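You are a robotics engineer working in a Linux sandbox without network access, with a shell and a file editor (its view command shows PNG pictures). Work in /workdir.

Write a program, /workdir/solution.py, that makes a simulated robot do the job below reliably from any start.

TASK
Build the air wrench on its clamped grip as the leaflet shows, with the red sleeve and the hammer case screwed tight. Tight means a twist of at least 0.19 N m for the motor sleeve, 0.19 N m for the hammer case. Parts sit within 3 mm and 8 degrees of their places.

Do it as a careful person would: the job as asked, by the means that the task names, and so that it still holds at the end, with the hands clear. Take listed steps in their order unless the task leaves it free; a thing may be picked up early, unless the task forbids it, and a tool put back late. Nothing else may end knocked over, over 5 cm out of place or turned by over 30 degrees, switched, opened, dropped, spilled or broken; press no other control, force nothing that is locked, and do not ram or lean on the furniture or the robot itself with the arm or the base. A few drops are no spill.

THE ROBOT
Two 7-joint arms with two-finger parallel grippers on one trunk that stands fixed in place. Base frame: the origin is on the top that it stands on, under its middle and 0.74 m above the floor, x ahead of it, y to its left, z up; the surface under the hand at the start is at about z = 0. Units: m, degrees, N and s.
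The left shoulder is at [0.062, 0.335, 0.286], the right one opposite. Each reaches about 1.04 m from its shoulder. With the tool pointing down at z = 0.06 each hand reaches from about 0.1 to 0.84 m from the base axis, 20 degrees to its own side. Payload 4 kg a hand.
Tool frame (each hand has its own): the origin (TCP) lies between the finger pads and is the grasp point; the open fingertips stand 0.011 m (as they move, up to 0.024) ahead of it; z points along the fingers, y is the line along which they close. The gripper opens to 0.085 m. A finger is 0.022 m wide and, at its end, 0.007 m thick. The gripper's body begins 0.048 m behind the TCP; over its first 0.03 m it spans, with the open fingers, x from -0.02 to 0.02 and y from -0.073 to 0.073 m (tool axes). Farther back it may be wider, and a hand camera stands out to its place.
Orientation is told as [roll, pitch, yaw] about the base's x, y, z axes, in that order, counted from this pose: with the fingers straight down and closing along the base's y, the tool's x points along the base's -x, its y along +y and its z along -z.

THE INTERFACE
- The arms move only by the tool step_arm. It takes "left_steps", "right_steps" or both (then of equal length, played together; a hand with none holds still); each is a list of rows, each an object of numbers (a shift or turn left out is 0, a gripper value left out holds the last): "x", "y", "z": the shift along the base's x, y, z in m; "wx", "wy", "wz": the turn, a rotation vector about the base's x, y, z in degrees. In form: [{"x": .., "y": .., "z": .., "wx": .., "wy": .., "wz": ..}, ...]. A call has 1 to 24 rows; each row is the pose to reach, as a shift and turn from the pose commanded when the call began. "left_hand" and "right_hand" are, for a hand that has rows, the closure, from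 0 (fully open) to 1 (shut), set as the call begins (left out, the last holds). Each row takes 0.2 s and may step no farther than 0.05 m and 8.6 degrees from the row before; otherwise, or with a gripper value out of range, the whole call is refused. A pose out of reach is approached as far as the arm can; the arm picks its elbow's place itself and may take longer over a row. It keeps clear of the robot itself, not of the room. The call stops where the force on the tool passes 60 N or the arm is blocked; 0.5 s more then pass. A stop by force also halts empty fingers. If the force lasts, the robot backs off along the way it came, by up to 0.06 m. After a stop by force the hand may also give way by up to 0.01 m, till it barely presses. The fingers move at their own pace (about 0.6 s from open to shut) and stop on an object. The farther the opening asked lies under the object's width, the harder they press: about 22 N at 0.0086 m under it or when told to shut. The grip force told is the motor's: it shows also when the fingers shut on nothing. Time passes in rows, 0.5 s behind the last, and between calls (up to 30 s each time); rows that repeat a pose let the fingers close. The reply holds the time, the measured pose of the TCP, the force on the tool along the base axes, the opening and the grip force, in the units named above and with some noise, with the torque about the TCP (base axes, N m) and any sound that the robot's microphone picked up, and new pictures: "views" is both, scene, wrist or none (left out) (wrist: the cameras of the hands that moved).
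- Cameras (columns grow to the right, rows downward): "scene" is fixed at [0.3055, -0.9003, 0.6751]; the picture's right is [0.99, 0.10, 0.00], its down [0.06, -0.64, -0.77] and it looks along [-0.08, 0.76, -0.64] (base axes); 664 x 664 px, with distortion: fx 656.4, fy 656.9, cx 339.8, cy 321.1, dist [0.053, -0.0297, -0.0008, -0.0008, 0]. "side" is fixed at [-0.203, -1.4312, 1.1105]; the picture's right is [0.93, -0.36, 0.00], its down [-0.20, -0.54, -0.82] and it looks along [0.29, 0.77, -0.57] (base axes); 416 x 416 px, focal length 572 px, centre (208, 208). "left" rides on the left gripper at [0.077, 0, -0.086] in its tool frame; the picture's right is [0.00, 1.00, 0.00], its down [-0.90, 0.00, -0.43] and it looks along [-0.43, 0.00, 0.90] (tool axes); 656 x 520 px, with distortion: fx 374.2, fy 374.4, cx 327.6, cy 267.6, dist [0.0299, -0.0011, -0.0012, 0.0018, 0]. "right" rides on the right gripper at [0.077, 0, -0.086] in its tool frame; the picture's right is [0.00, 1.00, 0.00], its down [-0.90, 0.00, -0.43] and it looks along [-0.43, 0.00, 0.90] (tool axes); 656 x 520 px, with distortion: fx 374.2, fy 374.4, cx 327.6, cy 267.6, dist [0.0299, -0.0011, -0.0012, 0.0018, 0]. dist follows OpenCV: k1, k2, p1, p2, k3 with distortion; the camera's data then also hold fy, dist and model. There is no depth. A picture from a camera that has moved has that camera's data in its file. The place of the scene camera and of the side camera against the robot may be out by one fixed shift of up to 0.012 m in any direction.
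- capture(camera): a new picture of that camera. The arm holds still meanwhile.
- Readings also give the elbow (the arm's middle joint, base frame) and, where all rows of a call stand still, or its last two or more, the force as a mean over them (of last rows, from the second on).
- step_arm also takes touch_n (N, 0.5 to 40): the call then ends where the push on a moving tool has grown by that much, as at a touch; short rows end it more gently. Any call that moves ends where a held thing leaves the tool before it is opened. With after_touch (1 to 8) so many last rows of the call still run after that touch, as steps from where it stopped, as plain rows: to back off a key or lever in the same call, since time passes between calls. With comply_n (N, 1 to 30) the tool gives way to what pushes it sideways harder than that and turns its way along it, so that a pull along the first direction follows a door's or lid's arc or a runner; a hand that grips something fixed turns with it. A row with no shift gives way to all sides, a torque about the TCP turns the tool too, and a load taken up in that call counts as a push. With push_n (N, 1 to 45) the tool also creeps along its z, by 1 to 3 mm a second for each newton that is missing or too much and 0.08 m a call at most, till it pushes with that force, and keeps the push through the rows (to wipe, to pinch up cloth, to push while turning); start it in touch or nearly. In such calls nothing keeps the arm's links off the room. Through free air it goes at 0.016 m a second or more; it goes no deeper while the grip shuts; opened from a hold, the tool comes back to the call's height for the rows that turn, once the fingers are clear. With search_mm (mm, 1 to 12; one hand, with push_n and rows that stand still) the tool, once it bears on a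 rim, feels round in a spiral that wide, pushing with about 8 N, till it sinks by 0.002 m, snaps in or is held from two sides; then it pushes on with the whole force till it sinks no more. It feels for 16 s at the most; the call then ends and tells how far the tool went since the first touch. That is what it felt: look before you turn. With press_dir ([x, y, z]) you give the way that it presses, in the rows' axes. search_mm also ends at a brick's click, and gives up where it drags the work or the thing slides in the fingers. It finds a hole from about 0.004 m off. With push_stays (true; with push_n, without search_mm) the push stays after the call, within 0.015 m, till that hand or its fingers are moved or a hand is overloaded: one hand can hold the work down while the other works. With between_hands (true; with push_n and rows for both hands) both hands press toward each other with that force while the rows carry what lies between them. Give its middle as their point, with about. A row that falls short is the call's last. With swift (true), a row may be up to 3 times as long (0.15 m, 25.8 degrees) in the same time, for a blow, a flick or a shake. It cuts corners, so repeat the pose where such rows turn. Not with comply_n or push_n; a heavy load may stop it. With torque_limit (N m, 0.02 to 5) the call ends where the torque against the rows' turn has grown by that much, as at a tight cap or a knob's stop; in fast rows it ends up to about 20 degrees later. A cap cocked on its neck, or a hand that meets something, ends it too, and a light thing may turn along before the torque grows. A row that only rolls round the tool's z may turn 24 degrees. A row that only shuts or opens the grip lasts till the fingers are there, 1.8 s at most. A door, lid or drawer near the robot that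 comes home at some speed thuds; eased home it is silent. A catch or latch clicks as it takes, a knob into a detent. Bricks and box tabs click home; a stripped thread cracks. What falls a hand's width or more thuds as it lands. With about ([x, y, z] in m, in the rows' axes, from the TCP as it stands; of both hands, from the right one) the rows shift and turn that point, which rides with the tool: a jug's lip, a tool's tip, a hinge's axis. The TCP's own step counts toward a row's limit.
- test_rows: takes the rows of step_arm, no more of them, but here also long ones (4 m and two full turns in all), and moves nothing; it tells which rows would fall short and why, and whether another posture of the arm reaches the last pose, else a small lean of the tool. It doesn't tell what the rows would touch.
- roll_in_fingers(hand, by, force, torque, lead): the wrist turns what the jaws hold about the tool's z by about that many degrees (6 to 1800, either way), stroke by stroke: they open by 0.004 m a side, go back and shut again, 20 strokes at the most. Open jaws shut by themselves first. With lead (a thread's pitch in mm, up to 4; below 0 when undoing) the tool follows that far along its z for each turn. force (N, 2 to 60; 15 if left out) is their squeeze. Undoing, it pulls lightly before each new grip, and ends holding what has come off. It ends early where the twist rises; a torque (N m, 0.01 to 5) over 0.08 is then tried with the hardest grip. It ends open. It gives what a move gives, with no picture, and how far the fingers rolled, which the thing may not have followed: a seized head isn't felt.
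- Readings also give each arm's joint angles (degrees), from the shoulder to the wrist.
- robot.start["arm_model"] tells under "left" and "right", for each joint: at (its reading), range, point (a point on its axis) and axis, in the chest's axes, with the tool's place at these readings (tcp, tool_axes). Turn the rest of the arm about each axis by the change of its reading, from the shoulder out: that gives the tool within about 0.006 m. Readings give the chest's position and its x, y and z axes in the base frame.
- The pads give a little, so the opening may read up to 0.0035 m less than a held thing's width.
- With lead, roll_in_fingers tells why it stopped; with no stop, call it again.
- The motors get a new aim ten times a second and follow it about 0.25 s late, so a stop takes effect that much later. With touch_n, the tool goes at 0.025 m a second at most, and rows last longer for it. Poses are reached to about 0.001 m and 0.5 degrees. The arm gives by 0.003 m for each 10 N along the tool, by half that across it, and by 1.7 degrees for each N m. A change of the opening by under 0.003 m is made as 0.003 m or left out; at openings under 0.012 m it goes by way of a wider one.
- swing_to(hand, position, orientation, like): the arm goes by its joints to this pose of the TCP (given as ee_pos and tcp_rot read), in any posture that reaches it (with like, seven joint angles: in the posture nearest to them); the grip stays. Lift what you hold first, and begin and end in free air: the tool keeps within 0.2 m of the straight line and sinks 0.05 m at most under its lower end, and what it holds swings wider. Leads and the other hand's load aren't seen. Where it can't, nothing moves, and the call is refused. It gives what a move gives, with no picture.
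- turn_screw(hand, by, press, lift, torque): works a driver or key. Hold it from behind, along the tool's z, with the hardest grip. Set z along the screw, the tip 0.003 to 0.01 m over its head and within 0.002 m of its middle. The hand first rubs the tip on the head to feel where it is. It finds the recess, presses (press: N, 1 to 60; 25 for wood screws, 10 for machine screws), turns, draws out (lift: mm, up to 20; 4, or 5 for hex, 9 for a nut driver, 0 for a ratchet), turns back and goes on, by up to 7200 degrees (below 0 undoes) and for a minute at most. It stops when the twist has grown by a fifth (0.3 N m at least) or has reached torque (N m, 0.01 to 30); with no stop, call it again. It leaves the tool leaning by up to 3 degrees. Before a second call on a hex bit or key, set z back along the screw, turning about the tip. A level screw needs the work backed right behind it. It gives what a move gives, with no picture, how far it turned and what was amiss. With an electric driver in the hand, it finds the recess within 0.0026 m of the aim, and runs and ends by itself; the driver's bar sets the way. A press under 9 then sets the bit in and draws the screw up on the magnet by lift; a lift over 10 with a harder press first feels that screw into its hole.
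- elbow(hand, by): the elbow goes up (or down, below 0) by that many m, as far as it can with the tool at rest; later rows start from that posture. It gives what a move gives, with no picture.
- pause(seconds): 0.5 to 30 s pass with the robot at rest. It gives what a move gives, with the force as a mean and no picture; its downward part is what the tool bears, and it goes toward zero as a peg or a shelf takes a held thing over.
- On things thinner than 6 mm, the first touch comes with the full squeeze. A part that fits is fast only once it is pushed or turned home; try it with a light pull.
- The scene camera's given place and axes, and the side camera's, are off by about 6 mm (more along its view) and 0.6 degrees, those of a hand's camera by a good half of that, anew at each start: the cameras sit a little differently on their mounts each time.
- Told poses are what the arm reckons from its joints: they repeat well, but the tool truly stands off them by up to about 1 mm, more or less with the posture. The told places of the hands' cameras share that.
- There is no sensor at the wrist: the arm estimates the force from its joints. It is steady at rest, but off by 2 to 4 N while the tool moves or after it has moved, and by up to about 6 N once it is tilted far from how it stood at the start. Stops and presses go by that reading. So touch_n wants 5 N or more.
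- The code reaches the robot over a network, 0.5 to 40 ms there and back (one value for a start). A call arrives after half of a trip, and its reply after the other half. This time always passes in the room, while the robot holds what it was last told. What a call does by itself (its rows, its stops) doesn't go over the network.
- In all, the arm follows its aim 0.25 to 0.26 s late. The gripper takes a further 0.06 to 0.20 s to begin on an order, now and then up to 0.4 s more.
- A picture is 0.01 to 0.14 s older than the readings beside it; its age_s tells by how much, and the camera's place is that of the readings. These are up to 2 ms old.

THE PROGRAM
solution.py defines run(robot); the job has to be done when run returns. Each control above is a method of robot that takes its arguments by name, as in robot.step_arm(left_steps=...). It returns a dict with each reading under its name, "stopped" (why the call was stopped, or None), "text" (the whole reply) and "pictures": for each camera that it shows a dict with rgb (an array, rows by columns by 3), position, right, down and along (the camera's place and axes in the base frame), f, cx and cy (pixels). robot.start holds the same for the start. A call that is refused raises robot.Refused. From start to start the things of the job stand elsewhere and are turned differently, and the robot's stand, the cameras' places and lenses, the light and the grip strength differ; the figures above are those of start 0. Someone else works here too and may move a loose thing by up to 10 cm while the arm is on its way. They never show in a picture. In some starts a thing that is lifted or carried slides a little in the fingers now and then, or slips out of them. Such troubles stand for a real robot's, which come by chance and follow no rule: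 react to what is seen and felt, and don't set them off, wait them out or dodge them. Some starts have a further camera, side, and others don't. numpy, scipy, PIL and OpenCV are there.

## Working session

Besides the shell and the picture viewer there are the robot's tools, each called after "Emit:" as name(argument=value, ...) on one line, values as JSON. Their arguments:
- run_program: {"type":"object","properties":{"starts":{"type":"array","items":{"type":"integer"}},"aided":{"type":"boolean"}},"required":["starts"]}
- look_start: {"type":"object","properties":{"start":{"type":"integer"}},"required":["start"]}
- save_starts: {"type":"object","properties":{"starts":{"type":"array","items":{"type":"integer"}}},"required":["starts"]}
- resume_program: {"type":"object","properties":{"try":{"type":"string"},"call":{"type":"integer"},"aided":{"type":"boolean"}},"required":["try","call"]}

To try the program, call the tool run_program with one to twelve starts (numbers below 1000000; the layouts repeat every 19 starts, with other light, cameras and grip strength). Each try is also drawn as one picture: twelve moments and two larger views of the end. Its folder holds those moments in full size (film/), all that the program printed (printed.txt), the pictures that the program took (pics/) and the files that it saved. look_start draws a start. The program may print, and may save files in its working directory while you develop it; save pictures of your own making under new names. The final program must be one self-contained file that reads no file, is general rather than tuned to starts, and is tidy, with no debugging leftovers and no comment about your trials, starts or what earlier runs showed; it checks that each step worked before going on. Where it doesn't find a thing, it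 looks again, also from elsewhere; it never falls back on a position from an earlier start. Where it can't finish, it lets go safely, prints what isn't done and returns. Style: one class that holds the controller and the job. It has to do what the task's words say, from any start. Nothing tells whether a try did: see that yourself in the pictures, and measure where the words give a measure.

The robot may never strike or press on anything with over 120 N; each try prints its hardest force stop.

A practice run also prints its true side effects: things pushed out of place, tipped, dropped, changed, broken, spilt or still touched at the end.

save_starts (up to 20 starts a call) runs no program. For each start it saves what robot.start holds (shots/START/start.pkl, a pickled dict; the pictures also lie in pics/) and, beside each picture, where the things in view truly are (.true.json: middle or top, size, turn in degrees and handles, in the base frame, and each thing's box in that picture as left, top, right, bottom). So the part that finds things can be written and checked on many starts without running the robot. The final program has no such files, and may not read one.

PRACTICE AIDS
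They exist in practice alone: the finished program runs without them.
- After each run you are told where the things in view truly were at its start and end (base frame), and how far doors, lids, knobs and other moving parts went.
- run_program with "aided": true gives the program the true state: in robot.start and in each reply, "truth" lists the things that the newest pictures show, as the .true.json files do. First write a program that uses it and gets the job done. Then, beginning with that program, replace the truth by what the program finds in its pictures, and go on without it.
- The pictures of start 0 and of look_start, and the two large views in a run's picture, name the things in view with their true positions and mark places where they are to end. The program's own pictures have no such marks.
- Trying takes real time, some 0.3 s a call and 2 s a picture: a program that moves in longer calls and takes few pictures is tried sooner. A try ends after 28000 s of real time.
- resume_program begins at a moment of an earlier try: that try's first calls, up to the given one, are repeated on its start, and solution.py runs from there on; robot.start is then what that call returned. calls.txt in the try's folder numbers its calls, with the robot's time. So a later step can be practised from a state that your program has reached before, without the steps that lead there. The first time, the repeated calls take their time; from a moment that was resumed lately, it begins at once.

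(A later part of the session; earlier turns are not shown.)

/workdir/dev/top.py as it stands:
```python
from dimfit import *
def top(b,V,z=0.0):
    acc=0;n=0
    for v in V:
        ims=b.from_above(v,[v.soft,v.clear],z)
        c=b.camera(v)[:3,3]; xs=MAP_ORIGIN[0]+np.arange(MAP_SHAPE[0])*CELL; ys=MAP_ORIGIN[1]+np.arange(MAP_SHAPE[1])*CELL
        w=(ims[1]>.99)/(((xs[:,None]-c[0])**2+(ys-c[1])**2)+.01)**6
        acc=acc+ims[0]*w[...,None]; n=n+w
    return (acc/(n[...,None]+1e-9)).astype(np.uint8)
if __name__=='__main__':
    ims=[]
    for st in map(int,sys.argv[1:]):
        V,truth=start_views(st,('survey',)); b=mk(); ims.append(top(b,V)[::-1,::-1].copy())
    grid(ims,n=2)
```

```bash
cd /workdir; sed -n 1,300p src/50_job.py
```

```text
    # ------------------------------------------------------- getting to know

    def survey(self):
        """Pictures of the whole bench, by one hand after the other."""
        views = []
        for hand in sorted(HANDS, key=lambda hand: abs(self.aim[hand][1, 3])):
            self.park(hand)
        for hand, (outer, inner) in (("left", (0.26, 0.03)), ("right", (-0.42, -0.2))):
            for x, y, pitch in ((0.51, outer, -20), (0.51, inner, -20), (0.34, inner, 0), (0.34, outer, 0)):
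                self.travel(hand, self.station(x, y, pitch=pitch), 0.085 if self.width(hand) < 0.08 else None)
                views.append(self.look(hand))
            self.find_pads(hand, views[-4:])
        return views

    def calibrate(self, hand, grip):
        """Looks at the grip from three rolls of the hand, to fit both its place and the camera's mount."""
        outward = bearing_of(grip[:3, 3] - self.arm[hand].shoulder) + 180
        views = []
        for roll in (-110, 0, 110):
            self.travel(hand, frame(grip[:3, 3] + [0, 0, 0.14], turn(Z, outward + roll) @ DOWN))
            views.append(self.look(hand))
        grip, residual = self.fit_mount(hand, views, grip)
        self.log("calibrated", hand, grip[:3, 3] / MM, rotvec(grip[:3, :3]), residual)  #D
        if residual > 0.48:
            raise InterruptedError(f"the {hand} camera can't make out the grip")
        self.grip[hand] = frame(grip[:3, 3]) @ spin(bearing_of(grip[:3, 0]))

    def stand_in(self, views):
        """Where one camera is too bright to tell colours, views of its side of the bench by the other."""
        glare = {hand: np.mean([view.soft.max(2) > 250 for view in views if view.hand == hand]) for hand in HANDS}
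        worse = max(HANDS, key=glare.get)
        self.dazzled = worse if glare[worse] > 0.22 + glare[other_than(worse)] else None
        self.log("glare", glare["left"], glare["right"])  #D
        sides = {"left": (0.05, 0.28), "right": (-0.18, -0.38), None: ()}
        return [view for y in sides[self.dazzled] for view in self.look_around(np.array([0.31, y, 0]))]

    def reluctance(self, hand):
        """The cost of calling on a hand that is at rest or sees badly."""
        return 0.3 * (hand in self.parked) + 3 * (hand == self.dazzled)

    def take_stock(self, views):
        self.parts = []
        self.map_room(views)
        self.room[self.room < 0.03] = 0
        self.find_parts(views, around(self.grip["left"][:3, 3], 0.62))
        self.map_room(views)
        places = [y for y in (0.5, 0.44, 0.38, 0.32) if (self.room * around([0.3, y], 0.17)).max() < 0.95]
        self.rest["left"] = self.station(0.4, max(places, default=0.26))
        self.parked.discard("left")
        self.log("stock", [sort.name for sort in self.wanted()])  #D

    def get_ready(self):
        views = self.survey()
        grip = self.find_grip(views)
        if grip is None:
            raise InterruptedError("the grip is not to be seen")
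        self.grip = {hand: grip for hand in HANDS}
        self.take_stock(views)
        for hand in ("right", "left"):
            self.calibrate(hand, grip)
        self.take_stock(views + self.stand_in(views))
        return True

    def viewpoints(self, spot, leans, distance):
        """Tool poses that point at a spot from all sides, their cost, and the obstacles that it is judged by."""
        yaws, leans = np.array(list(product(range(0, 360, 15), leans))).T
        tools = frame(spot, turn(Z, yaws) @ turn(Y, leans) @ DOWN) @ frame(-Z * distance)
        obstacles = self.obstacles(self.heights() + 0.02)
        return tools, self.crowding(tools, finger_skin(0.085, 0.085), obstacles), obstacles

    def look_around(self, spot):
        """Views of a spot from two or three sides."""
        tools, cost, obstacles = self.viewpoints(spot, (0, 15, 30, -15), 0.2 - min(0.08, spot[2]))
        costs = {hand: self.strain(hand, tools, cost, obstacles) + 2 * self.reluctance(hand) for hand in HANDS}
        hand = min(HANDS, key=lambda hand: np.sort(costs[hand])[:32].clip(None, 12).sum())
        cost, eyes, views = costs[hand], (tools @ self.mount[hand])[:, :3, 3], []
        while len(views) < 3 and np.isfinite(cost.min()):
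            best = cost.argmin()
            cost[norm(eyes - eyes[best], axis=1) < 0.09] = np.inf
            self.travel(hand, tools[best], 0.085 if self.width(hand) < 0.08 else None)
            views.append(self.look(hand))
        return views

    def seek(self, needed):
        """Looks for what is missing where it was last, and for a needed sort on all of the bench."""
        if self.trail is not None:
            self.traces.update({sort.name: self.trail for sort in self.wanted()})
        start = self.traces.get(needed.name, self.grip["left"][:3, 3]) if self.trail is None else self.trail
        spots = np.mgrid[0.14:0.7:0.17, -0.6:0.61:0.17, :1].reshape(3, -1).T
        spots = sorted(spots[self.room[cells_of(spots)] < 0.2], key=lambda spot: norm(spot - start))
        for spot in [start * [1, 1, 0]] + spots:
            self.log("SEEK", [sort.name for sort in self.wanted()], np.array(spot) / MM)  #D
            self.limit()  #D
            views = self.look_around(spot)
            if views:
                self.verify(views, spot)
                self.find_parts(views, around(spot, 0.19), tumbled=True)
            if any(part.sort is needed for part in self.parts):
                break
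        self.trail = None

    def verify(self, views, spot):
        """Strikes off the parts near a spot that these views show not to be where they were."""
        for part in [part for part in self.parts if norm(middle_of(part) - spot) < 0.15]:
            middle = middle_of(part)
            others = [(p.sort, p.T) for p in self.parts if p is not part] + self.stack("left")
            showing = [view for view in self.views_of(views, middle) if self.in_sight(view, middle[None], others)[0]]
            if len(showing) > 1 and self.settle(part, showing, 0.002, self.turns_for(part, 4))[1] < 0.15:
                self.log("  GONE", part.sort.name, middle / MM)  #D
                self.parts.remove(part)

    def strike_off(self, part, reason):
        """Gives up a part's known place, so that it is looked for anew."""
        self.parts = [other for other in self.parts if other is not part]
        self.phantoms.append(part)
        self.trail = middle_of(part)
        raise InterruptedError(f"the {part.sort.name} {reason}")

    # -------------------------------------------------------------- picking

    def refresh(self, hand, part):
        """Measures a part again from close by, more widely if it isn't quite there; how far it has rolled."""
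        views, score, before = [self.look(hand)], 0.0, part.T
        for span, within, gain, least in ((0.004, 10, 0, 0.19), (0.016, 25, 0.08, 0.27), (0.003, 90, 0.015, 0.19)):
            if score < 0.36 or within == 90 and upright(part) and part.sort.period:
                turns = self.turns_for(part, within if upright(part) else within % 90)
                T, merit = self.settle(part, views, span, turns)
                self.log("  seen" if within == 10 else "  wider", part.sort.name, merit, (T[:3, 3] - before[:3, 3]) / MM, rotvec(T[:3, :3] @ before[:3, :3].T))  #D
                if merit > max(score + gain, least):
                    part.T, score = T, merit
        if not score:
            self.strike_off(part, "is not where it was")
        return 0 if upright(part) else rotvec(before[:3, :3].T @ part.T[:3, :3])[2]

    def approach(self, part, pick):
        """Brings the open jaws round a part, as it is seen from close by; the tool's pose for the grasp."""
        hand, planned = pick.hand, part.T @ pick.offset
        out = self.way_out(planned)
        tips = apply(planned, finger_skin(pick.opening, pick.hold.width))
        above = (points_of(part) @ out).max() - (tips @ out).min() + 0.004
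        grazes = tips[:, 2].min() < points_of(part)[:, 2].min() + 0.0015
        part.failures.append((hand, planned[:3, :3]))
        self.travel(hand, shifted(planned, out * above + Z * 0.022), pick.opening)
        roll = self.refresh(hand, part)
        tool = part.T @ spin(-roll) @ pick.offset
        twist = max(norm(rotvec(tool[:3, :3] @ planned[:3, :3].T)), 0 if pick.target else abs(roll))
        if norm((tool - planned)[:3, 3]) > 0.007 or twist > 14:
            part.failures.pop()
            raise InterruptedError(f"the {part.sort.name} has moved")
        self.move(hand, shifted(tool, out * above), 0.01)
        self.trim(hand, shifted(tool, out * above), 0.0006)
        touched = self.nudge(hand, -out * (above - 0.003 * grazes), stride=0.005, touch_n=10)
        if grazes and not touched and self.nudge(hand, -out * 0.006, stride=0.001, touch_n=7):
            self.nudge(hand, out * 0.0005)
        self.log("  at", (self.pose(hand)[:3, 3] - tool[:3, 3]) / MM, grazes, touched)  #D
        if (self.pose(hand)[:3, 3] - tool[:3, 3]) @ out > 0.003:
            self.trail = middle_of(part)
            raise InterruptedError(f"the fingers met something at the {part.sort.name}")
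        return tool

    def take(self, part, pick):
        """Grips a part and lifts it. A lying vane may turn out to be held by its faces, not its edges, or so round."""
        hand, sort, grip = pick.hand, part.sort, pick.hold
        tool = self.approach(part, pick)
        T = inv(tool) @ part.T @ pick.offset @ pick.T
        self.nudge(hand, 0, opening=0)
        if pick.target:
            pick.target.T = pick.target.T @ inv(pick.T) @ T
            if sort is VANE and grip in sort.holds[:2] and (self.width(hand) < 0.007) != (grip.width < 0.007):
                grip, T, pick.target.T = sort.holds[grip is sort.holds[0]], T @ spin(90), pick.target.T @ spin(90)
        slack = inv(self.pose(hand)) @ tool
        T = frame(slack[:3, 3] * [1, 0, 1], turn(Y, rotvec(slack[:3, :3])[1])) @ T
        self.log("  shut", self.width(hand) / MM, slack[:3, 3] / MM, np.array(self.state[hand + "_ft_force"]))  #D
        if not -min(0.003, 0.7 * grip.width) < self.width(hand) - grip.width < 0.0025:
            self.strike_off(part, "is not between the fingers")
        self.parts.remove(part)
        self.held = record(hand=hand, sort=sort, T=T, hold=grip, sure=part.sure, pivot=apply(T, grip.centre))
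        if self.nudge(hand, Z * 0.03, stride=0.005, touch_n=20):
            self.nudge(hand, Z * (tool[2, 3] - self.aim[hand][2, 3]))
            self.let_go()
            self.strike_off(part, "doesn't come up")
        self.drill()  #D

    def limit(self):  #D
        if self.state["time"] > 4500: raise RuntimeError("dev time limit")  #D
  #D
    def drill(self):  #D
        import os, random  #D
        start, held = int(("0" + os.getcwd().split("_start")[-1]) if "_start" in os.getcwd() else 0), self.held  #D
        k = sum(s.done for s in self.steps); rng = random.Random(start * 100 + k); self.drilled = getattr(self, "drilled", set())  #D
        if 1000 <= start < 2000 and k not in self.drilled and rng.random() < 0.45:  #D
            self.drilled.add(k); hand = held.hand; self.held = None  #D
            self.nudge(hand, Z * rng.uniform(0.0, 0.07) + Z * 0.03 * (held.sort is VANE), stride=0.02)  #D
            a = rng.uniform(0, 6.28); by = np.array([math.cos(a), math.sin(a), 0.8]) * rng.uniform(0.005, 0.04)  #D
            self.log("DRILL", held.sort.name)  #D
            self.nudge(hand, by, stride=0.012, opening=max(0.013, held.hold.width + 0.006)); self.nudge(hand, 0, opening=0)  #D
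            self.held = held; self.check_hold()  #D

    def let_go(self):
        held, self.held = self.held, None
        self.nudge(held.hand, 0, opening=max(0.013, held.hold.width + 0.008))

    def measure_held(self, views):
        """Finds out whether the part has slid or pivoted in the fingers; how well the pictures bear that out.

        The first view is the holding hand's own, which alone tells only the larger changes, and none of a slim part.
        """
        held, sort, alone = self.held, self.held.sort, len(views) == 1
        if alone and sort.radius < 0.0085:
            return 1.0
        tool = views[0].tool
        T, jaws, pivot = tool @ held.T, tool[:3, 1], apply(tool, held.pivot)
        along = T[:3, 2] if abs(T[:3, 2] @ jaws) < 0.5 else tool[:3, 2]
        along = unit(along - jaws * (along @ jaws))
        axes, roll = np.c_[np.cross(jaws, along), jaws, along], 2 * bool(sort.period)
        best = self.score(sort, self.fit(sort, T, views, [0.0004, 0.0002, 0.0004, 0.1, 0.7, roll], axes=axes)[0], views)
        least, spread = best + (0.05 if alone else -0.02), [0.0005 if alone else 0.0015, 0.0002, 0.0015, 0.1, 3, roll]
        first = best  #D
        near = product(np.outer((0, 2, 4, 7), unit(jaws * jaws[2] - Z)), (0, -5, 5, -10, 10, -16, 16))
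        far = product(np.outer(range(-12, 13, 4), along), range(-36, 37, 6))
        for trials in (near, far):
            for slide, degrees in trials:
                trial = shifted(turned(T, turn(jaws, degrees), pivot), slide * MM)
                trial = self.fit(sort, trial, views, spread, (3, 2, 1.5), axes)[0]
                score = self.score(sort, trial, views)
                merit = score - abs(degrees) * (0.002 if alone else 0.0005)
                if merit > least:
                    best, least, held.T = score, merit, inv(tool) @ trial
            if best > (0.17 if alone else 0.27):
                break
        self.log("  held", first, len(views))  #D
        if not np.allclose(tool @ held.T, T): self.log("  SLID", best, axes.T @ (apply(tool @ held.T @ inv(T), pivot) - pivot) / MM, axes.T @ rotvec((tool @ held.T)[:3, :3] @ T[:3, :3].T))  #D
        return best

    def set_down(self, target):
        """Lowers the held part till it rests on the bench, and lets it go."""
        hand = self.held.hand
        self.travel(hand, shifted(target.T @ inv(self.held.T), Z * 0.035))
        self.measure_held([self.look(hand)])
        tool = target.T @ inv(self.held.T)
        self.move(hand, shifted(tool, Z * 0.025), 0.01)
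        if not self.nudge(hand, -Z * 0.018, stride=0.005, touch_n=9):
            self.nudge(hand, -Z * 0.018, stride=0.0015, touch_n=7)
        self.log("  down", self.state["stopped"] is not None, (self.pose(hand)[:3, 3] - tool[:3, 3]) / MM, np.array(self.state[hand + "_ft_force"]))  #D
        self.let_go()
        self.parts.append(target)
        self.nudge(hand, Z * (points_of(target)[:, 2].max() + 0.005), stride=0.012)

    def put_away(self):
        """Sets what the hand holds down on the open bench."""
        held, obstacles = self.held, self.obstacles(self.heights(), self.bench)
        for way in self.stations(held.sort) + held.sort.leanings:
            for target in self.free_places(held, held.sort, way, obstacles)[:1]:
                self.set_down(target)
                return
        raise RuntimeError(f"there is no place for the {held.sort.name}")

    def choose(self, step):
        """The part to take next and how: one for this step, or else one that is in its way."""
        if self.trail is not None or not any(part.sort is step.sort for part in self.parts):
            self.seek(step.sort)
        parts = [part for part in self.parts if part.sort is step.sort]
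        if not parts:
            doubted, self.phantoms = any(phantom.sort is step.sort for phantom in self.phantoms), []
            raise (InterruptedError if doubted else RuntimeError)(f"the {step.sort.name} is nowhere to be seen")
        options = [(part, pick) for part in parts for pick in [self.best_plan(part, step)] if pick]
        if options:
            return min(options, key=lambda option: option[1].cost)
        if self.phantoms_at(parts[0]):
            places = np.array([middle_of(parts[0]), self.grip["left"][:3, 3]])[:, :2]
            nearness = [(norm(middle_of(part)[:2] - places, axis=1).min() - part.sort.radius, part)
                        for part in self.parts if part not in parts and not part.laid_out]
            for distance, part in sorted(nearness, key=lambda pair: pair[0])[:4]:
                pick = distance < 0.12 and self.clearing(part)
                if pick:
                    return part, pick
        self.strike_off(parts[0], "can't be reached")

    def make_room(self):
        """Moves off a part that the growing work would shut in; whether there is none left."""
        grip = self.grip["left"]
        for part in self.parts:
            if norm((middle_of(part) - grip[:3, 3])[:2]) < 0.1 + part.sort.radius and not part.laid_out:
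                last = max(k for k, step in enumerate(self.steps) if step.sort is part.sort)
                work = [(GRIP, grip)] + [(step.sort, grip @ step.seat) for step in self.steps[:last]]
                obstacles = self.obstacles(self.heights(part, work), self.bench)
                picks = self.picks(part, obstacles, part.sort.holds[:1], np.zeros_like)
                pick = (not picks or picks[0].cost > 3) and self.clearing(part)
                if pick:
                    self.carry_out(part, pick, None)
                    return False
        return True

    # ------------------------------------------------------------- building

    def level(self):
        """How high the held part stands in the grip's frame."""
        return (inv(self.grip[self.held.hand]) @ self.pose(self.held.hand) @ self.held.T)[2, 3]

    def sight(self, view, step):
```

```bash
cd /workdir; sed -n 301,620p src/50_job.py
```

```text
        """Measures the part that the next one goes into; how far it stands from where it was taken to be."""
        host, hand = step.host, self.held.hand
        body, T = (host.sort, self.grip[hand] @ host.seat) if host else (GRIP, self.grip[hand])
        screens = self.stack(hand, host)[not host:] + [(self.held.sort, self.pose(hand) @ self.held.T)]
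        turns = step.rides and view.hand == hand
        spread = [0.001, 0.001, 0, 0, 0, 3 * turns] if view.hand == hand else [0.002, 0.002, 0.002, 0, 0, 0]
        found, match = self.fit(body, T, [view], spread, (4, 3, 2, 1.5, 1.5), screens=screens)
        self.log("  sight", match, (found[:3, 3] - T[:3, 3]) / MM, rotvec(found[:3, :3] @ T[:3, :3].T))  #D
        if match < 0.25:
            return np.zeros(3)
        for other in self.steps * turns:
            if other is host or other.rides and other.host is host:
                other.seat = spin(rotvec(found[:3, :3] @ T[:3, :3].T)[2]) @ other.seat
        return found[:3, 3] - T[:3, 3]

    def watch(self, step, offset):
        """The other hand's view of the held part from the side, if it can get one, in the holding hand's terms."""
        holder, hand = self.held.hand, other_than(self.held.hand)
        tool = self.pose(holder)
        spot = apply(tool @ self.held.T, Z * self.held.sort.height / 3)
        tools, cost, obstacles = self.viewpoints(spot, (-55, -45, -35, 45, 55), 0.16)
        squint = 1 - abs(unit((tools @ self.mount[hand])[:, :3, 3] - spot) @ tool[:3, 1])
        apart = self.distance_to(holder, apply(tools, HAND_SKIN[::2])).min(1) > 0.104
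        cost = self.strain(hand, tools, np.where(apart & (squint < 0.55), cost + 14 * squint, np.inf), obstacles, tool)
        self.log("  watch", cost.min(), squint[cost.argmin()])  #D
        if not np.isfinite(cost.min()):
            return []
        self.cross(hand, tools[cost.argmin()], 0.085 if self.width(hand) < 0.08 else None)
        view = self.look(hand)
        self.park(hand)
        view.tool = self.grip[holder] @ inv(self.grip[hand]) @ view.tool
        view.tool = shifted(view.tool, offset - self.sight(view, step))
        return [view]

    def line_up(self, step, doubtful):
        """Brings the held part over its place and measures both, in doubt from the side too; the seat's pose."""
        held, hand = self.held, self.held.hand
        obstacles = self.obstacles(self.heights(None, self.stack("left")[:1]) * self.off_axis())
        for _ in range(3):
            cost, symmetry = self.best_seat(held, step, obstacles)
            if not np.isfinite(cost):
                break
            before, seat = held.T, self.grip[hand] @ step.seat @ symmetry
            self.travel(hand, shifted(seat, Z * (step.entry + 0.025 - step.seat[2, 3])) @ inv(held.T))
            views = [self.look(hand)]
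            offset = self.sight(views[0], step)
            if doubtful or self.measure_held(views) < 0.17:
                held.T = before
                if self.measure_held(views + self.watch(step, offset)) < 0.1:
                    break
            if norm(rotvec(held.T[:3, :3] @ before[:3, :3].T)) < 8:
                return shifted(self.grip[hand] @ step.seat @ symmetry, offset)
        raise InterruptedError(f"the {held.sort.name} sits awry in the fingers")

    def feel(self, hand):
        """Presses down and feels round for the way in."""
        self.state = self.robot.step_arm(**{hand + "_steps": [{"z": 0.0}] * 3}, push_n=10, search_mm=2.5,
                                         press_dir=[0, 0, -1])
        self.aim[hand] = self.pose(hand)
        self.log("  search", self.level() / MM, self.state["stopped"], self.state["text"][-100:])  #D
        self.check_hold()

    def feed(self, step, seat):
        """Lowers the held part into its place, feeling for the way where it meets an edge; whether it got there."""
        hand, slanting = self.held.hand, abs(self.held.T[2, 2]) < 0.9
        tool = shifted(seat, Z * (step.entry - step.seat[2, 3])) @ inv(self.held.T)
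        self.move(hand, shifted(tool, Z * 0.006), 0.008)
        self.trim(hand, tool, 0.0003)
        for twist in (0, 0, 4, -8) if step.sort.period else (0, 0, 0):
            if twist:
                self.move(hand, shifted(turned(self.aim[hand], turn(Z, twist), seat[:3, 3]), Z * 0.002))
            self.nudge(hand, -Z * (self.level() - step.free + 0.004 * step.bears), stride=0.003, touch_n=8)
            self.log("  in", self.state["stopped"] is not None, self.level() / MM, "want", step.free / MM, (self.pose(hand)[:2, 3] - tool[:2, 3]) / MM, np.array(self.state[hand + "_ft_force"]))  #D
            if slanting and self.level() > step.entry - 0.008:
                break
            if self.level() > step.free + 0.0025:
                self.look(hand)  #D
                self.feel(hand)
            if self.level() < step.free + 0.0025:
                if not step.bears and self.level() < step.free - 0.001:
                    self.nudge(hand, Z * (step.free - self.level()), stride=0.003)
                return True
            if norm((self.aim[hand] - tool)[:2, 3]) > 0.003:
                break
        return False

    def roll(self, hand, by, lead, **options):
        """Turns what the jaws hold along its thread; the turns made, and whether the twist rose to what is asked."""
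        self.state = self.robot.roll_in_fingers(hand=hand, by=by, force=15, lead=lead, **options)
        self.aim[hand] = self.pose(hand)
        self.log("  screw", self.pose(hand)[2, 3] / MM, self.state["stopped"], self.state["fingers rolled"], [v for k, v in self.state.items() if "sound" in k])  #D
        return abs(self.state["fingers rolled"]) / 360, "torque asked for" in (self.state["stopped"] or "")

    def comes_off(self, held, place):
        """Grips a part again at the place where it was let go, and tries it with a light pull."""
        self.move(held.hand, frame(place, self.aim[held.hand][:3, :3]), 0.003, touch_n=10)
        self.nudge(held.hand, 0, opening=0)
        self.held = held
        if not self.nudge(held.hand, Z * 0.015, stride=0.002, touch_n=12):
            return True
        self.move(held.hand, frame(place, self.aim[held.hand][:3, :3]), 0.003)
        self.let_go()
        return False

    def screw(self, step):
        """Screws the held part down till the twist is well over what is asked, after all the turns of its thread.

        A part that comes tight too soon is undone. One that its thread doesn't take is the wrong way round.
        """
        held, hand, total = self.held, self.held.hand, 0
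        place, sunk = self.aim[hand][:3, 3], self.level() < step.free - 0.0015
        self.held = None
        for call in range(5):
            turns, tight = self.roll(hand, 1800, step.lead, torque=TIGHT)
            total += turns
            if tight and total * step.lead * MM > 0.7 * (step.free - step.seat[2, 3]):
                return
            if tight:
                self.roll(hand, -360 * total - 90, -step.lead)
            if (tight or sunk or call) and self.comes_off(held, place):
                self.draw_out(step)
                if held.sort.reversible and not tight:
                    held.T, held.sure = end_for_end(held.sort, held.T), True
                raise InterruptedError(f"the thread doesn't take the {held.sort.name}")
        raise RuntimeError(f"the {held.sort.name} doesn't come tight")

    def twist_test(self, hand, step):  #D
        import os  #D
        if not os.getcwd().endswith("900001"): return  #D
        for torque in (0.45, 0.6, 0.8, 1.1):  #D
            self.log("  LADDER", torque); self.roll(hand, 180, step.lead, torque=torque); self.log("  ", self.state["text"][-300:].replace("\n", " | "))  #D
            self.nudge(hand, 0, opening=0); A = self.aim[hand]  #D
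            for k in (0, 0, 0.6, 1.2, 1.6, 2, 2.5, 3, 4, 6):  #D
                self.move(hand, turned(A, turn(Z, k), A[:3, 3])); r = self.robot.pause(seconds=0.6); self.state = {**self.state, **r}  #D
                self.log("  TWIST", step.sort.name, k, "%.2f" % rotvec(self.pose(hand)[:3, :3] @ A[:3, :3].T)[2], "%.2f" % self.state[hand + "_wrist_torque"][2])  #D
        self.roll(hand, 180, step.lead, torque=TIGHT)  #D
  #D
    def draw_out(self, step):
        self.nudge(self.held.hand, Z * (step.entry + 0.025 - self.level()), stride=0.005, touch_n=25)

    def top_of(self, step):
        return apply(self.grip["left"] @ step.seat, Z * step.sort.height)

    def colour_on_top(self, sort, T, views, screens):
        """The share of a part's top face that shows its colour, and not a dark hole."""
        way, radius = sort.ways[0], norm(sort.skin[:, :2], axis=1) / MM
        on_top = (sort.skin[:, 2] > sort.height - 1e-5) & (radius < way.ring[0]) & (radius > way.ring[1])
        top, shown, seen = apply(T, sort.skin[on_top]), 0, 5
        for view in views:
            lit = view.soft.max(2) > 0.4 * np.median(view.soft)
            coloured = self.material(view, [*way.material.split(), "wood"]) & lit
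            clear, coloured = (sample(image, self.project(view, top)[None], cv2.INTER_NEAREST)[0]
                               * self.in_sight(view, top, screens) for image in (view.clear, coloured & view.clear))
            shown, seen = shown + coloured.sum(), seen + clear.sum()
        return shown / seen

    def proud(self, step, views, least):
        """How far a part stands over its seat in these views; None if they don't show it with this score."""
        if not views:
            return None
        seat, screens = self.grip[views[0].hand] @ step.seat, self.stack(views[0].hand, step)
        rises = np.arange(-2, 32) * MM
        trials = [self.align(step.sort, shifted(seat, Z * rise), views, 0.0008, 0.0004, screens) for rise in rises]
        scores = np.array([score for _, score in trials])
        raised = scores.max() > max(scores[:5].max() + 0.05, 0.26)
        best = scores.argmax() if raised else scores[:5].argmax()
        colour = step.bears or self.colour_on_top(step.sort, trials[best][0], views, screens)
        self.log("  check", scores[:5].max(), rises[scores[:5].argmax()] / MM, "else", scores[6:].max(), rises[6 + scores[6:].argmax()] / MM, "colour", colour)  #D
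        return rises[best] * raised if scores[best] > least and colour > 0.1 else None

    def back_off(self, hand):
        """Raises the hand over the work and opens it."""
        top = max(0.1, *(self.top_of(step)[2] for step in self.steps if step.done))
        self.nudge(hand, Z * max(0.02, top + 0.05 - self.aim[hand][2, 3]), stride=0.012)
        self.nudge(hand, 0, opening=max(0.05, self.width(hand)))

    def glance(self, hand):
        """Two views of the work from over it."""
        first = self.look(hand)
        across = self.aim[hand][:3, 1] * [1, 1, 0]
        self.nudge(hand, across * math.copysign(0.045, across @ ([0.4, 0, 0] - self.aim[hand][:3, 3])), stride=0.025)
        return [first, self.look(hand)]

    def press(self, hand, step, rise, tool):
        """Presses a part home with the fingertips, from over the pose in which the tool let it go."""
        opening = max(0.0, step.sort.holds[0].width - 0.011)
        top = self.top_of(step)[2] + fingertip(opening)
        self.move(hand, frame([*tool[:2, 3], top + rise + 0.015], tool[:3, :3]), 0.01, opening)
        self.nudge(hand, -Z * (rise + 0.018), stride=0.002, touch_n=8)
        self.log("  PRESS", rise / MM, (self.pose(hand)[2, 3] - top) / MM)  #D
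        self.back_off(hand)

    def confirm(self, hand, step, tool):
        """Sees that a part that was let go sits; one that stands proud is pressed home, or else is loose again.

        One that was felt to go in but can't be made out there counts as seated, unless it is seen to lie about.
        """
        rise = self.proud(step, self.glance(hand), 0.17)
        if rise and step.pitches == (0,):
            self.press(hand, step, rise, tool)
            rise = self.proud(step, self.glance(hand), 0.17)
        if rise == 0:
            return
        views, known = self.look_around(self.top_of(step)), len(self.parts)
        rise = self.proud(step, views, 0.17)
        step.done = rise == 0
        if rise:
            self.parts.append(loose_part(step.sort, shifted(self.grip[hand] @ step.seat, Z * rise)))
        elif rise is None and views:
            self.find_parts(views, around(self.top_of(step), 0.19), tumbled=True)
            self.parts[known:] = [part for part in self.parts[known:] if part.sort is step.sort and part.score > 0.33]
        step.done = len(self.parts) == known
        if not step.done:
            raise InterruptedError(f"the {step.sort.name} doesn't sit in its place")

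    def insert(self, step):
        """Builds the held part in, and sees that it sits."""
        hand = self.held.hand
        for attempt in range(3):
            if self.feed(step, self.line_up(step, attempt or step.pitches != (0,))):
                break
            self.draw_out(step)
        else:
            raise InterruptedError(f"the {step.sort.name} doesn't go in")
        if step.lead:
            self.screw(step)
            self.twist_test(hand, step)  #D
        else:
            self.let_go()
        step.done, tool = True, self.aim[hand]
        self.back_off(hand)
        if not step.lead:
            self.confirm(hand, step, tool)

    def carry_out(self, part, pick, step):
        self.log("PICK", part.sort.name, math.degrees(math.acos(np.clip(part.T[2, 2], -1, 1))), middle_of(part) / MM, pick.hand, pick.hold.width / MM, pick.grasp, pick.cost, pick.opening / MM, pick.target and middle_of(pick.target) / MM)  #D
        self.take(part, pick)
        if pick.target:
            self.set_down(pick.target)
        else:
            self.insert(step)

    def advance(self, step):
        """One pick towards a step, unless its part has dropped into its place; whether the step is done."""
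        self.limit()  #D
        top = self.top_of(step)
        if not (step.done or step.lead or self.trail is None) and norm((self.trail - top)[:2]) < 0.012:
            if self.proud(step, self.look_around(top), 0.28) == 0:
                step.done, self.trail = True, None
        if not step.done:
            self.carry_out(*self.choose(step), step)
        return step.done

    def recover(self):
        """After a mishap: the hands go up, an empty one opening first, and what is still held is put down.

        A hand that the robot itself is in the way of also makes for the open bench.
        """
        cornered = "would meet" in self.state["text"]
        for hand in HANDS:
            if hand not in self.parked:
                if not (self.held and self.held.hand == hand) and self.width(hand) < 0.08:
                    closure = max(0.0, 0.85 - self.width(hand) / 0.085)
                    self.state = self.robot.step_arm(**{hand + "_steps": [{"z": 0.0}], hand + "_hand": closure})
                if cornered:
                    aside = unit((self.arm[hand].shoulder + 0.4 * X - self.aim[hand][:3, 3]) * [1, 1, 0])
                    self.nudge(hand, aside * 0.04 + Z * 0.025, stride=0.005, touch_n=12)
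                if self.aim[hand][2, 3] < 0.26:
                    self.nudge(hand, Z * 0.04, stride=0.01)
        if self.held:
            self.put_away()

    def persist(self, action, attempts):
        """Repeats an action, recovering from each mishap, till it tells that it is done."""
        mishap = None
        for _ in range(attempts):
            try:
                if mishap:
                    self.recover()
                    mishap = None
                if action():
                    return
            except (InterruptedError, self.robot.Refused) as trouble:
                mishap = trouble
                self.log("MISHAP", mishap)  #D
                print("Trying again:", mishap)
        raise RuntimeError(str(mishap or "no attempt led anywhere"))

    def withdraw(self):
        for hand in sorted(HANDS, key=lambda hand: hand in self.parked):
            self.park(hand)
        return True

    def build(self):
        try:
            self.persist(self.get_ready, 3)
            self.persist(self.make_room, 12)
            for step in self.steps:
                self.persist(lambda: self.advance(step), 24)
        except RuntimeError as reason:
            self.log("FAILED", reason)  #D
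            left = ", ".join(step.sort.name for step in self.steps if not step.done)
            print(f"Gave up: {reason}. Not built in: {left}.")
        try:
            self.persist(lambda: self.put_away() if self.held else self.withdraw(), 4)
        except RuntimeError as reason:
            print("The hands are not clear:", reason)


def run(robot):
    Builder(robot).build()
```

```bash
cd /workdir; cp -r src src_v6; cd dev; cat edit1.py; cat state.py; cat plantest.py; cat posetest.py | head -60
```

```text
import re
def sub(f,a,b,n=1):
    p='/workdir/src/'+f; t=open(p).read(); assert t.count(a)>=1,(f,a); assert n==0 or t.count(a)==n,(f,a,t.count(a)); open(p,'w').write(t.replace(a,b))
def method(f,name,new):
    p='/workdir/src/'+f; t=open(p).read()
    m=re.search(r'(    @staticmethod\n)?    def %s\(.*?(?=\n\n(?:    def |    @|    # --|\ndef )|\n  #D\n|\n*\Z)'%name,t,re.S); assert m,name
    open(p,'w').write(t[:m.start()]+new.strip('\n')+t[m.end():])
from posetest import *
import rv
KN={k.name:k for k in KINDS}
def at(run,st,n):
    """builder as it stood at look n"""
    D=rv.load(run,st,[15,n]); d=D[n]; b=Builder(FakeRobot(0)); b.log=lambda *a:None
    b.room,b.wood=D[15]['room']; b.mount=d['mount']; b.grip=d['grip']
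    places=[y for y in (0.5,0.44,0.38,0.32) if (b.room*around([0.3,y],0.17)).max()<0.95]; b.rest['left']=b.station(0.4,max(places,default=0.26))
    for s,(nm,seat) in zip(b.steps,d['stack']): s.done=True; s.seat=seat
    b.parts=[loose_part(KN[nm],T) for nm,_,T in d['parts']]; return b,d
def lying_at(sort,x,y,heading,way=1,z=-.0006):
    return loose_part(sort,frame([x*MM,y*MM,z])@spin(heading)@sort.ways[way].T)
def showmap(b,c,r=60,extra=()):
    i,j=cells_of(np.array(c)*MM); H=b.heights()[i-r:i+r,j-r:j+r]; im=cv2.applyColorMap((np.sqrt(H/.1).clip(0,1)*255).astype(np.uint8),cv2.COLORMAP_JET)
    cv2.imwrite('/workdir/my/a.png',cv2.resize(im[::-1,::-1],None,fx=6,fy=6,interpolation=cv2.INTER_NEAREST))
from top import *
import time
class FakeRobot:
    def __init__(s,st): s.start=pickle.load(open(f'../shots/{st}/start.pkl','rb'))
def setup(st):
    V,truth=start_views(st,('survey',)); b=Builder(FakeRobot(st)); b.mount={h:N0.copy() for h in HANDS}; b.log=lambda *a:None
    g=b.find_grip(V); b.grip={h:g for h in HANDS}; b.take_stock(V); return b
if __name__=='__main__':
  for st in map(int,sys.argv[1:]):
    t0=time.time(); b=setup(st); o='%.0fs %s'%(time.time()-t0,[k.name for k in b.wanted()]); t0=time.time()
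    def co(p,k,s):
        global o
        if k.target or k.cost>3: o+=' | %s %s w%d p%d s%d %.1f%s'%(p.sort.name[:4],k.hand[0],k.hold.width*1e3,k.grasp[1],k.grasp[2],k.cost,'>%d'%np.degrees(np.arccos(k.target.T[2,2].clip(-1,1))) if k.target else '')
        b.parts.remove(p)
        if k.target: b.parts.append(k.target)
        else: s.done=True
    b.carry_out=co; b.seek=lambda s:None
    while not b.make_room(): pass
    o+=' ||'
    for s in b.steps:
        try:
            for _ in range(6):
                if b.advance(s): break
            else: o+=' LOOP'; s.done=True
        except Exception as e:
            if not isinstance(e,(InterruptedError,RuntimeError)): raise
            o+=' | NONE '+s.sort.name; s.done=True; b.trail=None
    print(st,'%.0fs'%(time.time()-t0),o,flush=True)
from plantest import *
import random, copy, os
def cached(st):
    f=f'/tmp/setup{st}.pkl'
    b=Builder(FakeRobot(st)); b.mount={h:N0.copy() for h in HANDS}; b.log=lambda *a:None
    if not os.path.exists(f):
        a=setup(st); pickle.dump((a.grip,a.room,a.wood,a.rest,[(p.sort.name,p.T) for p in a.parts]),open(f,'wb'))
    b.grip,b.room,b.wood,b.rest,P=pickle.load(open(f,'rb')); K={k.name:k for k in KINDS}
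    b.parts=[loose_part(K[n],T) for n,T in P]; return b
def trial(st,sort,way,rng,box=(0.15,0.55,-0.35,0.35)):
    b=cached(st); k=[i for i,s in enumerate(b.steps) if s.sort is sort][0]
    for s in b.steps[:k]:
        s.done=True
        p=next((p for p in b.parts if p.sort is s.sort),None)
        if p: b.parts.remove(p)
    b.parts=[p for p in b.parts if p.sort is not sort]
    H=grown(b.heights(),0.004)
    while True:
        T=frame([rng.uniform(*box[:2]),rng.uniform(*box[2:]),b.bench])@spin(rng.uniform(0,360))@way.T@spin(rng.uniform(0,360)*(sort.rolls and not way.ring))
        p=loose_part(sort,T); p.T=shifted(T,Z*(b.bench-points_of(p)[:,2].min()))
        if H[cells_of(points_of(p))].max()==0: break
    b.parts.append(p); o=[]; s=b.steps[k]
    def co(p,k,s):
        o.append('%s %s w%d p%d s%d %.1f%s'%(p.sort.name[:4],k.hand[0],k.hold.width*1e3,k.grasp[1],k.grasp[2],k.cost,'>%d'%np.degrees(np.arccos(k.target.T[2,2].clip(-1,1))) if k.target else ''))
        b.parts.remove(p)
        if k.target: b.parts.append(k.target)
        else: s.done=True
    b.carry_out=co; b.seek=lambda s:None
    try:
        for _ in range(6):
            if b.advance(s): return True,middle_of(p),o
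    except (InterruptedError,RuntimeError) as e: pass
    return False,middle_of(p),o
if __name__=='__main__':
    rng=random.Random(1); n=int(sys.argv[1])
    for sort in KINDS:
        if len(sys.argv)>2 and sort.name.split()[0] not in sys.argv[2:]: continue
        for way in sort.ways:
            R=[trial(rng.choice((0,3,6)),sort,way,rng) for _ in range(n)]
            print(sort.name,way.tilt,sum(r[0] for r in R),'/',n,[np.round(r[1][:2]*1e3).tolist() for r in R if not r[0]],next((r[2] for r in R if r[0]),None),flush=True)
```

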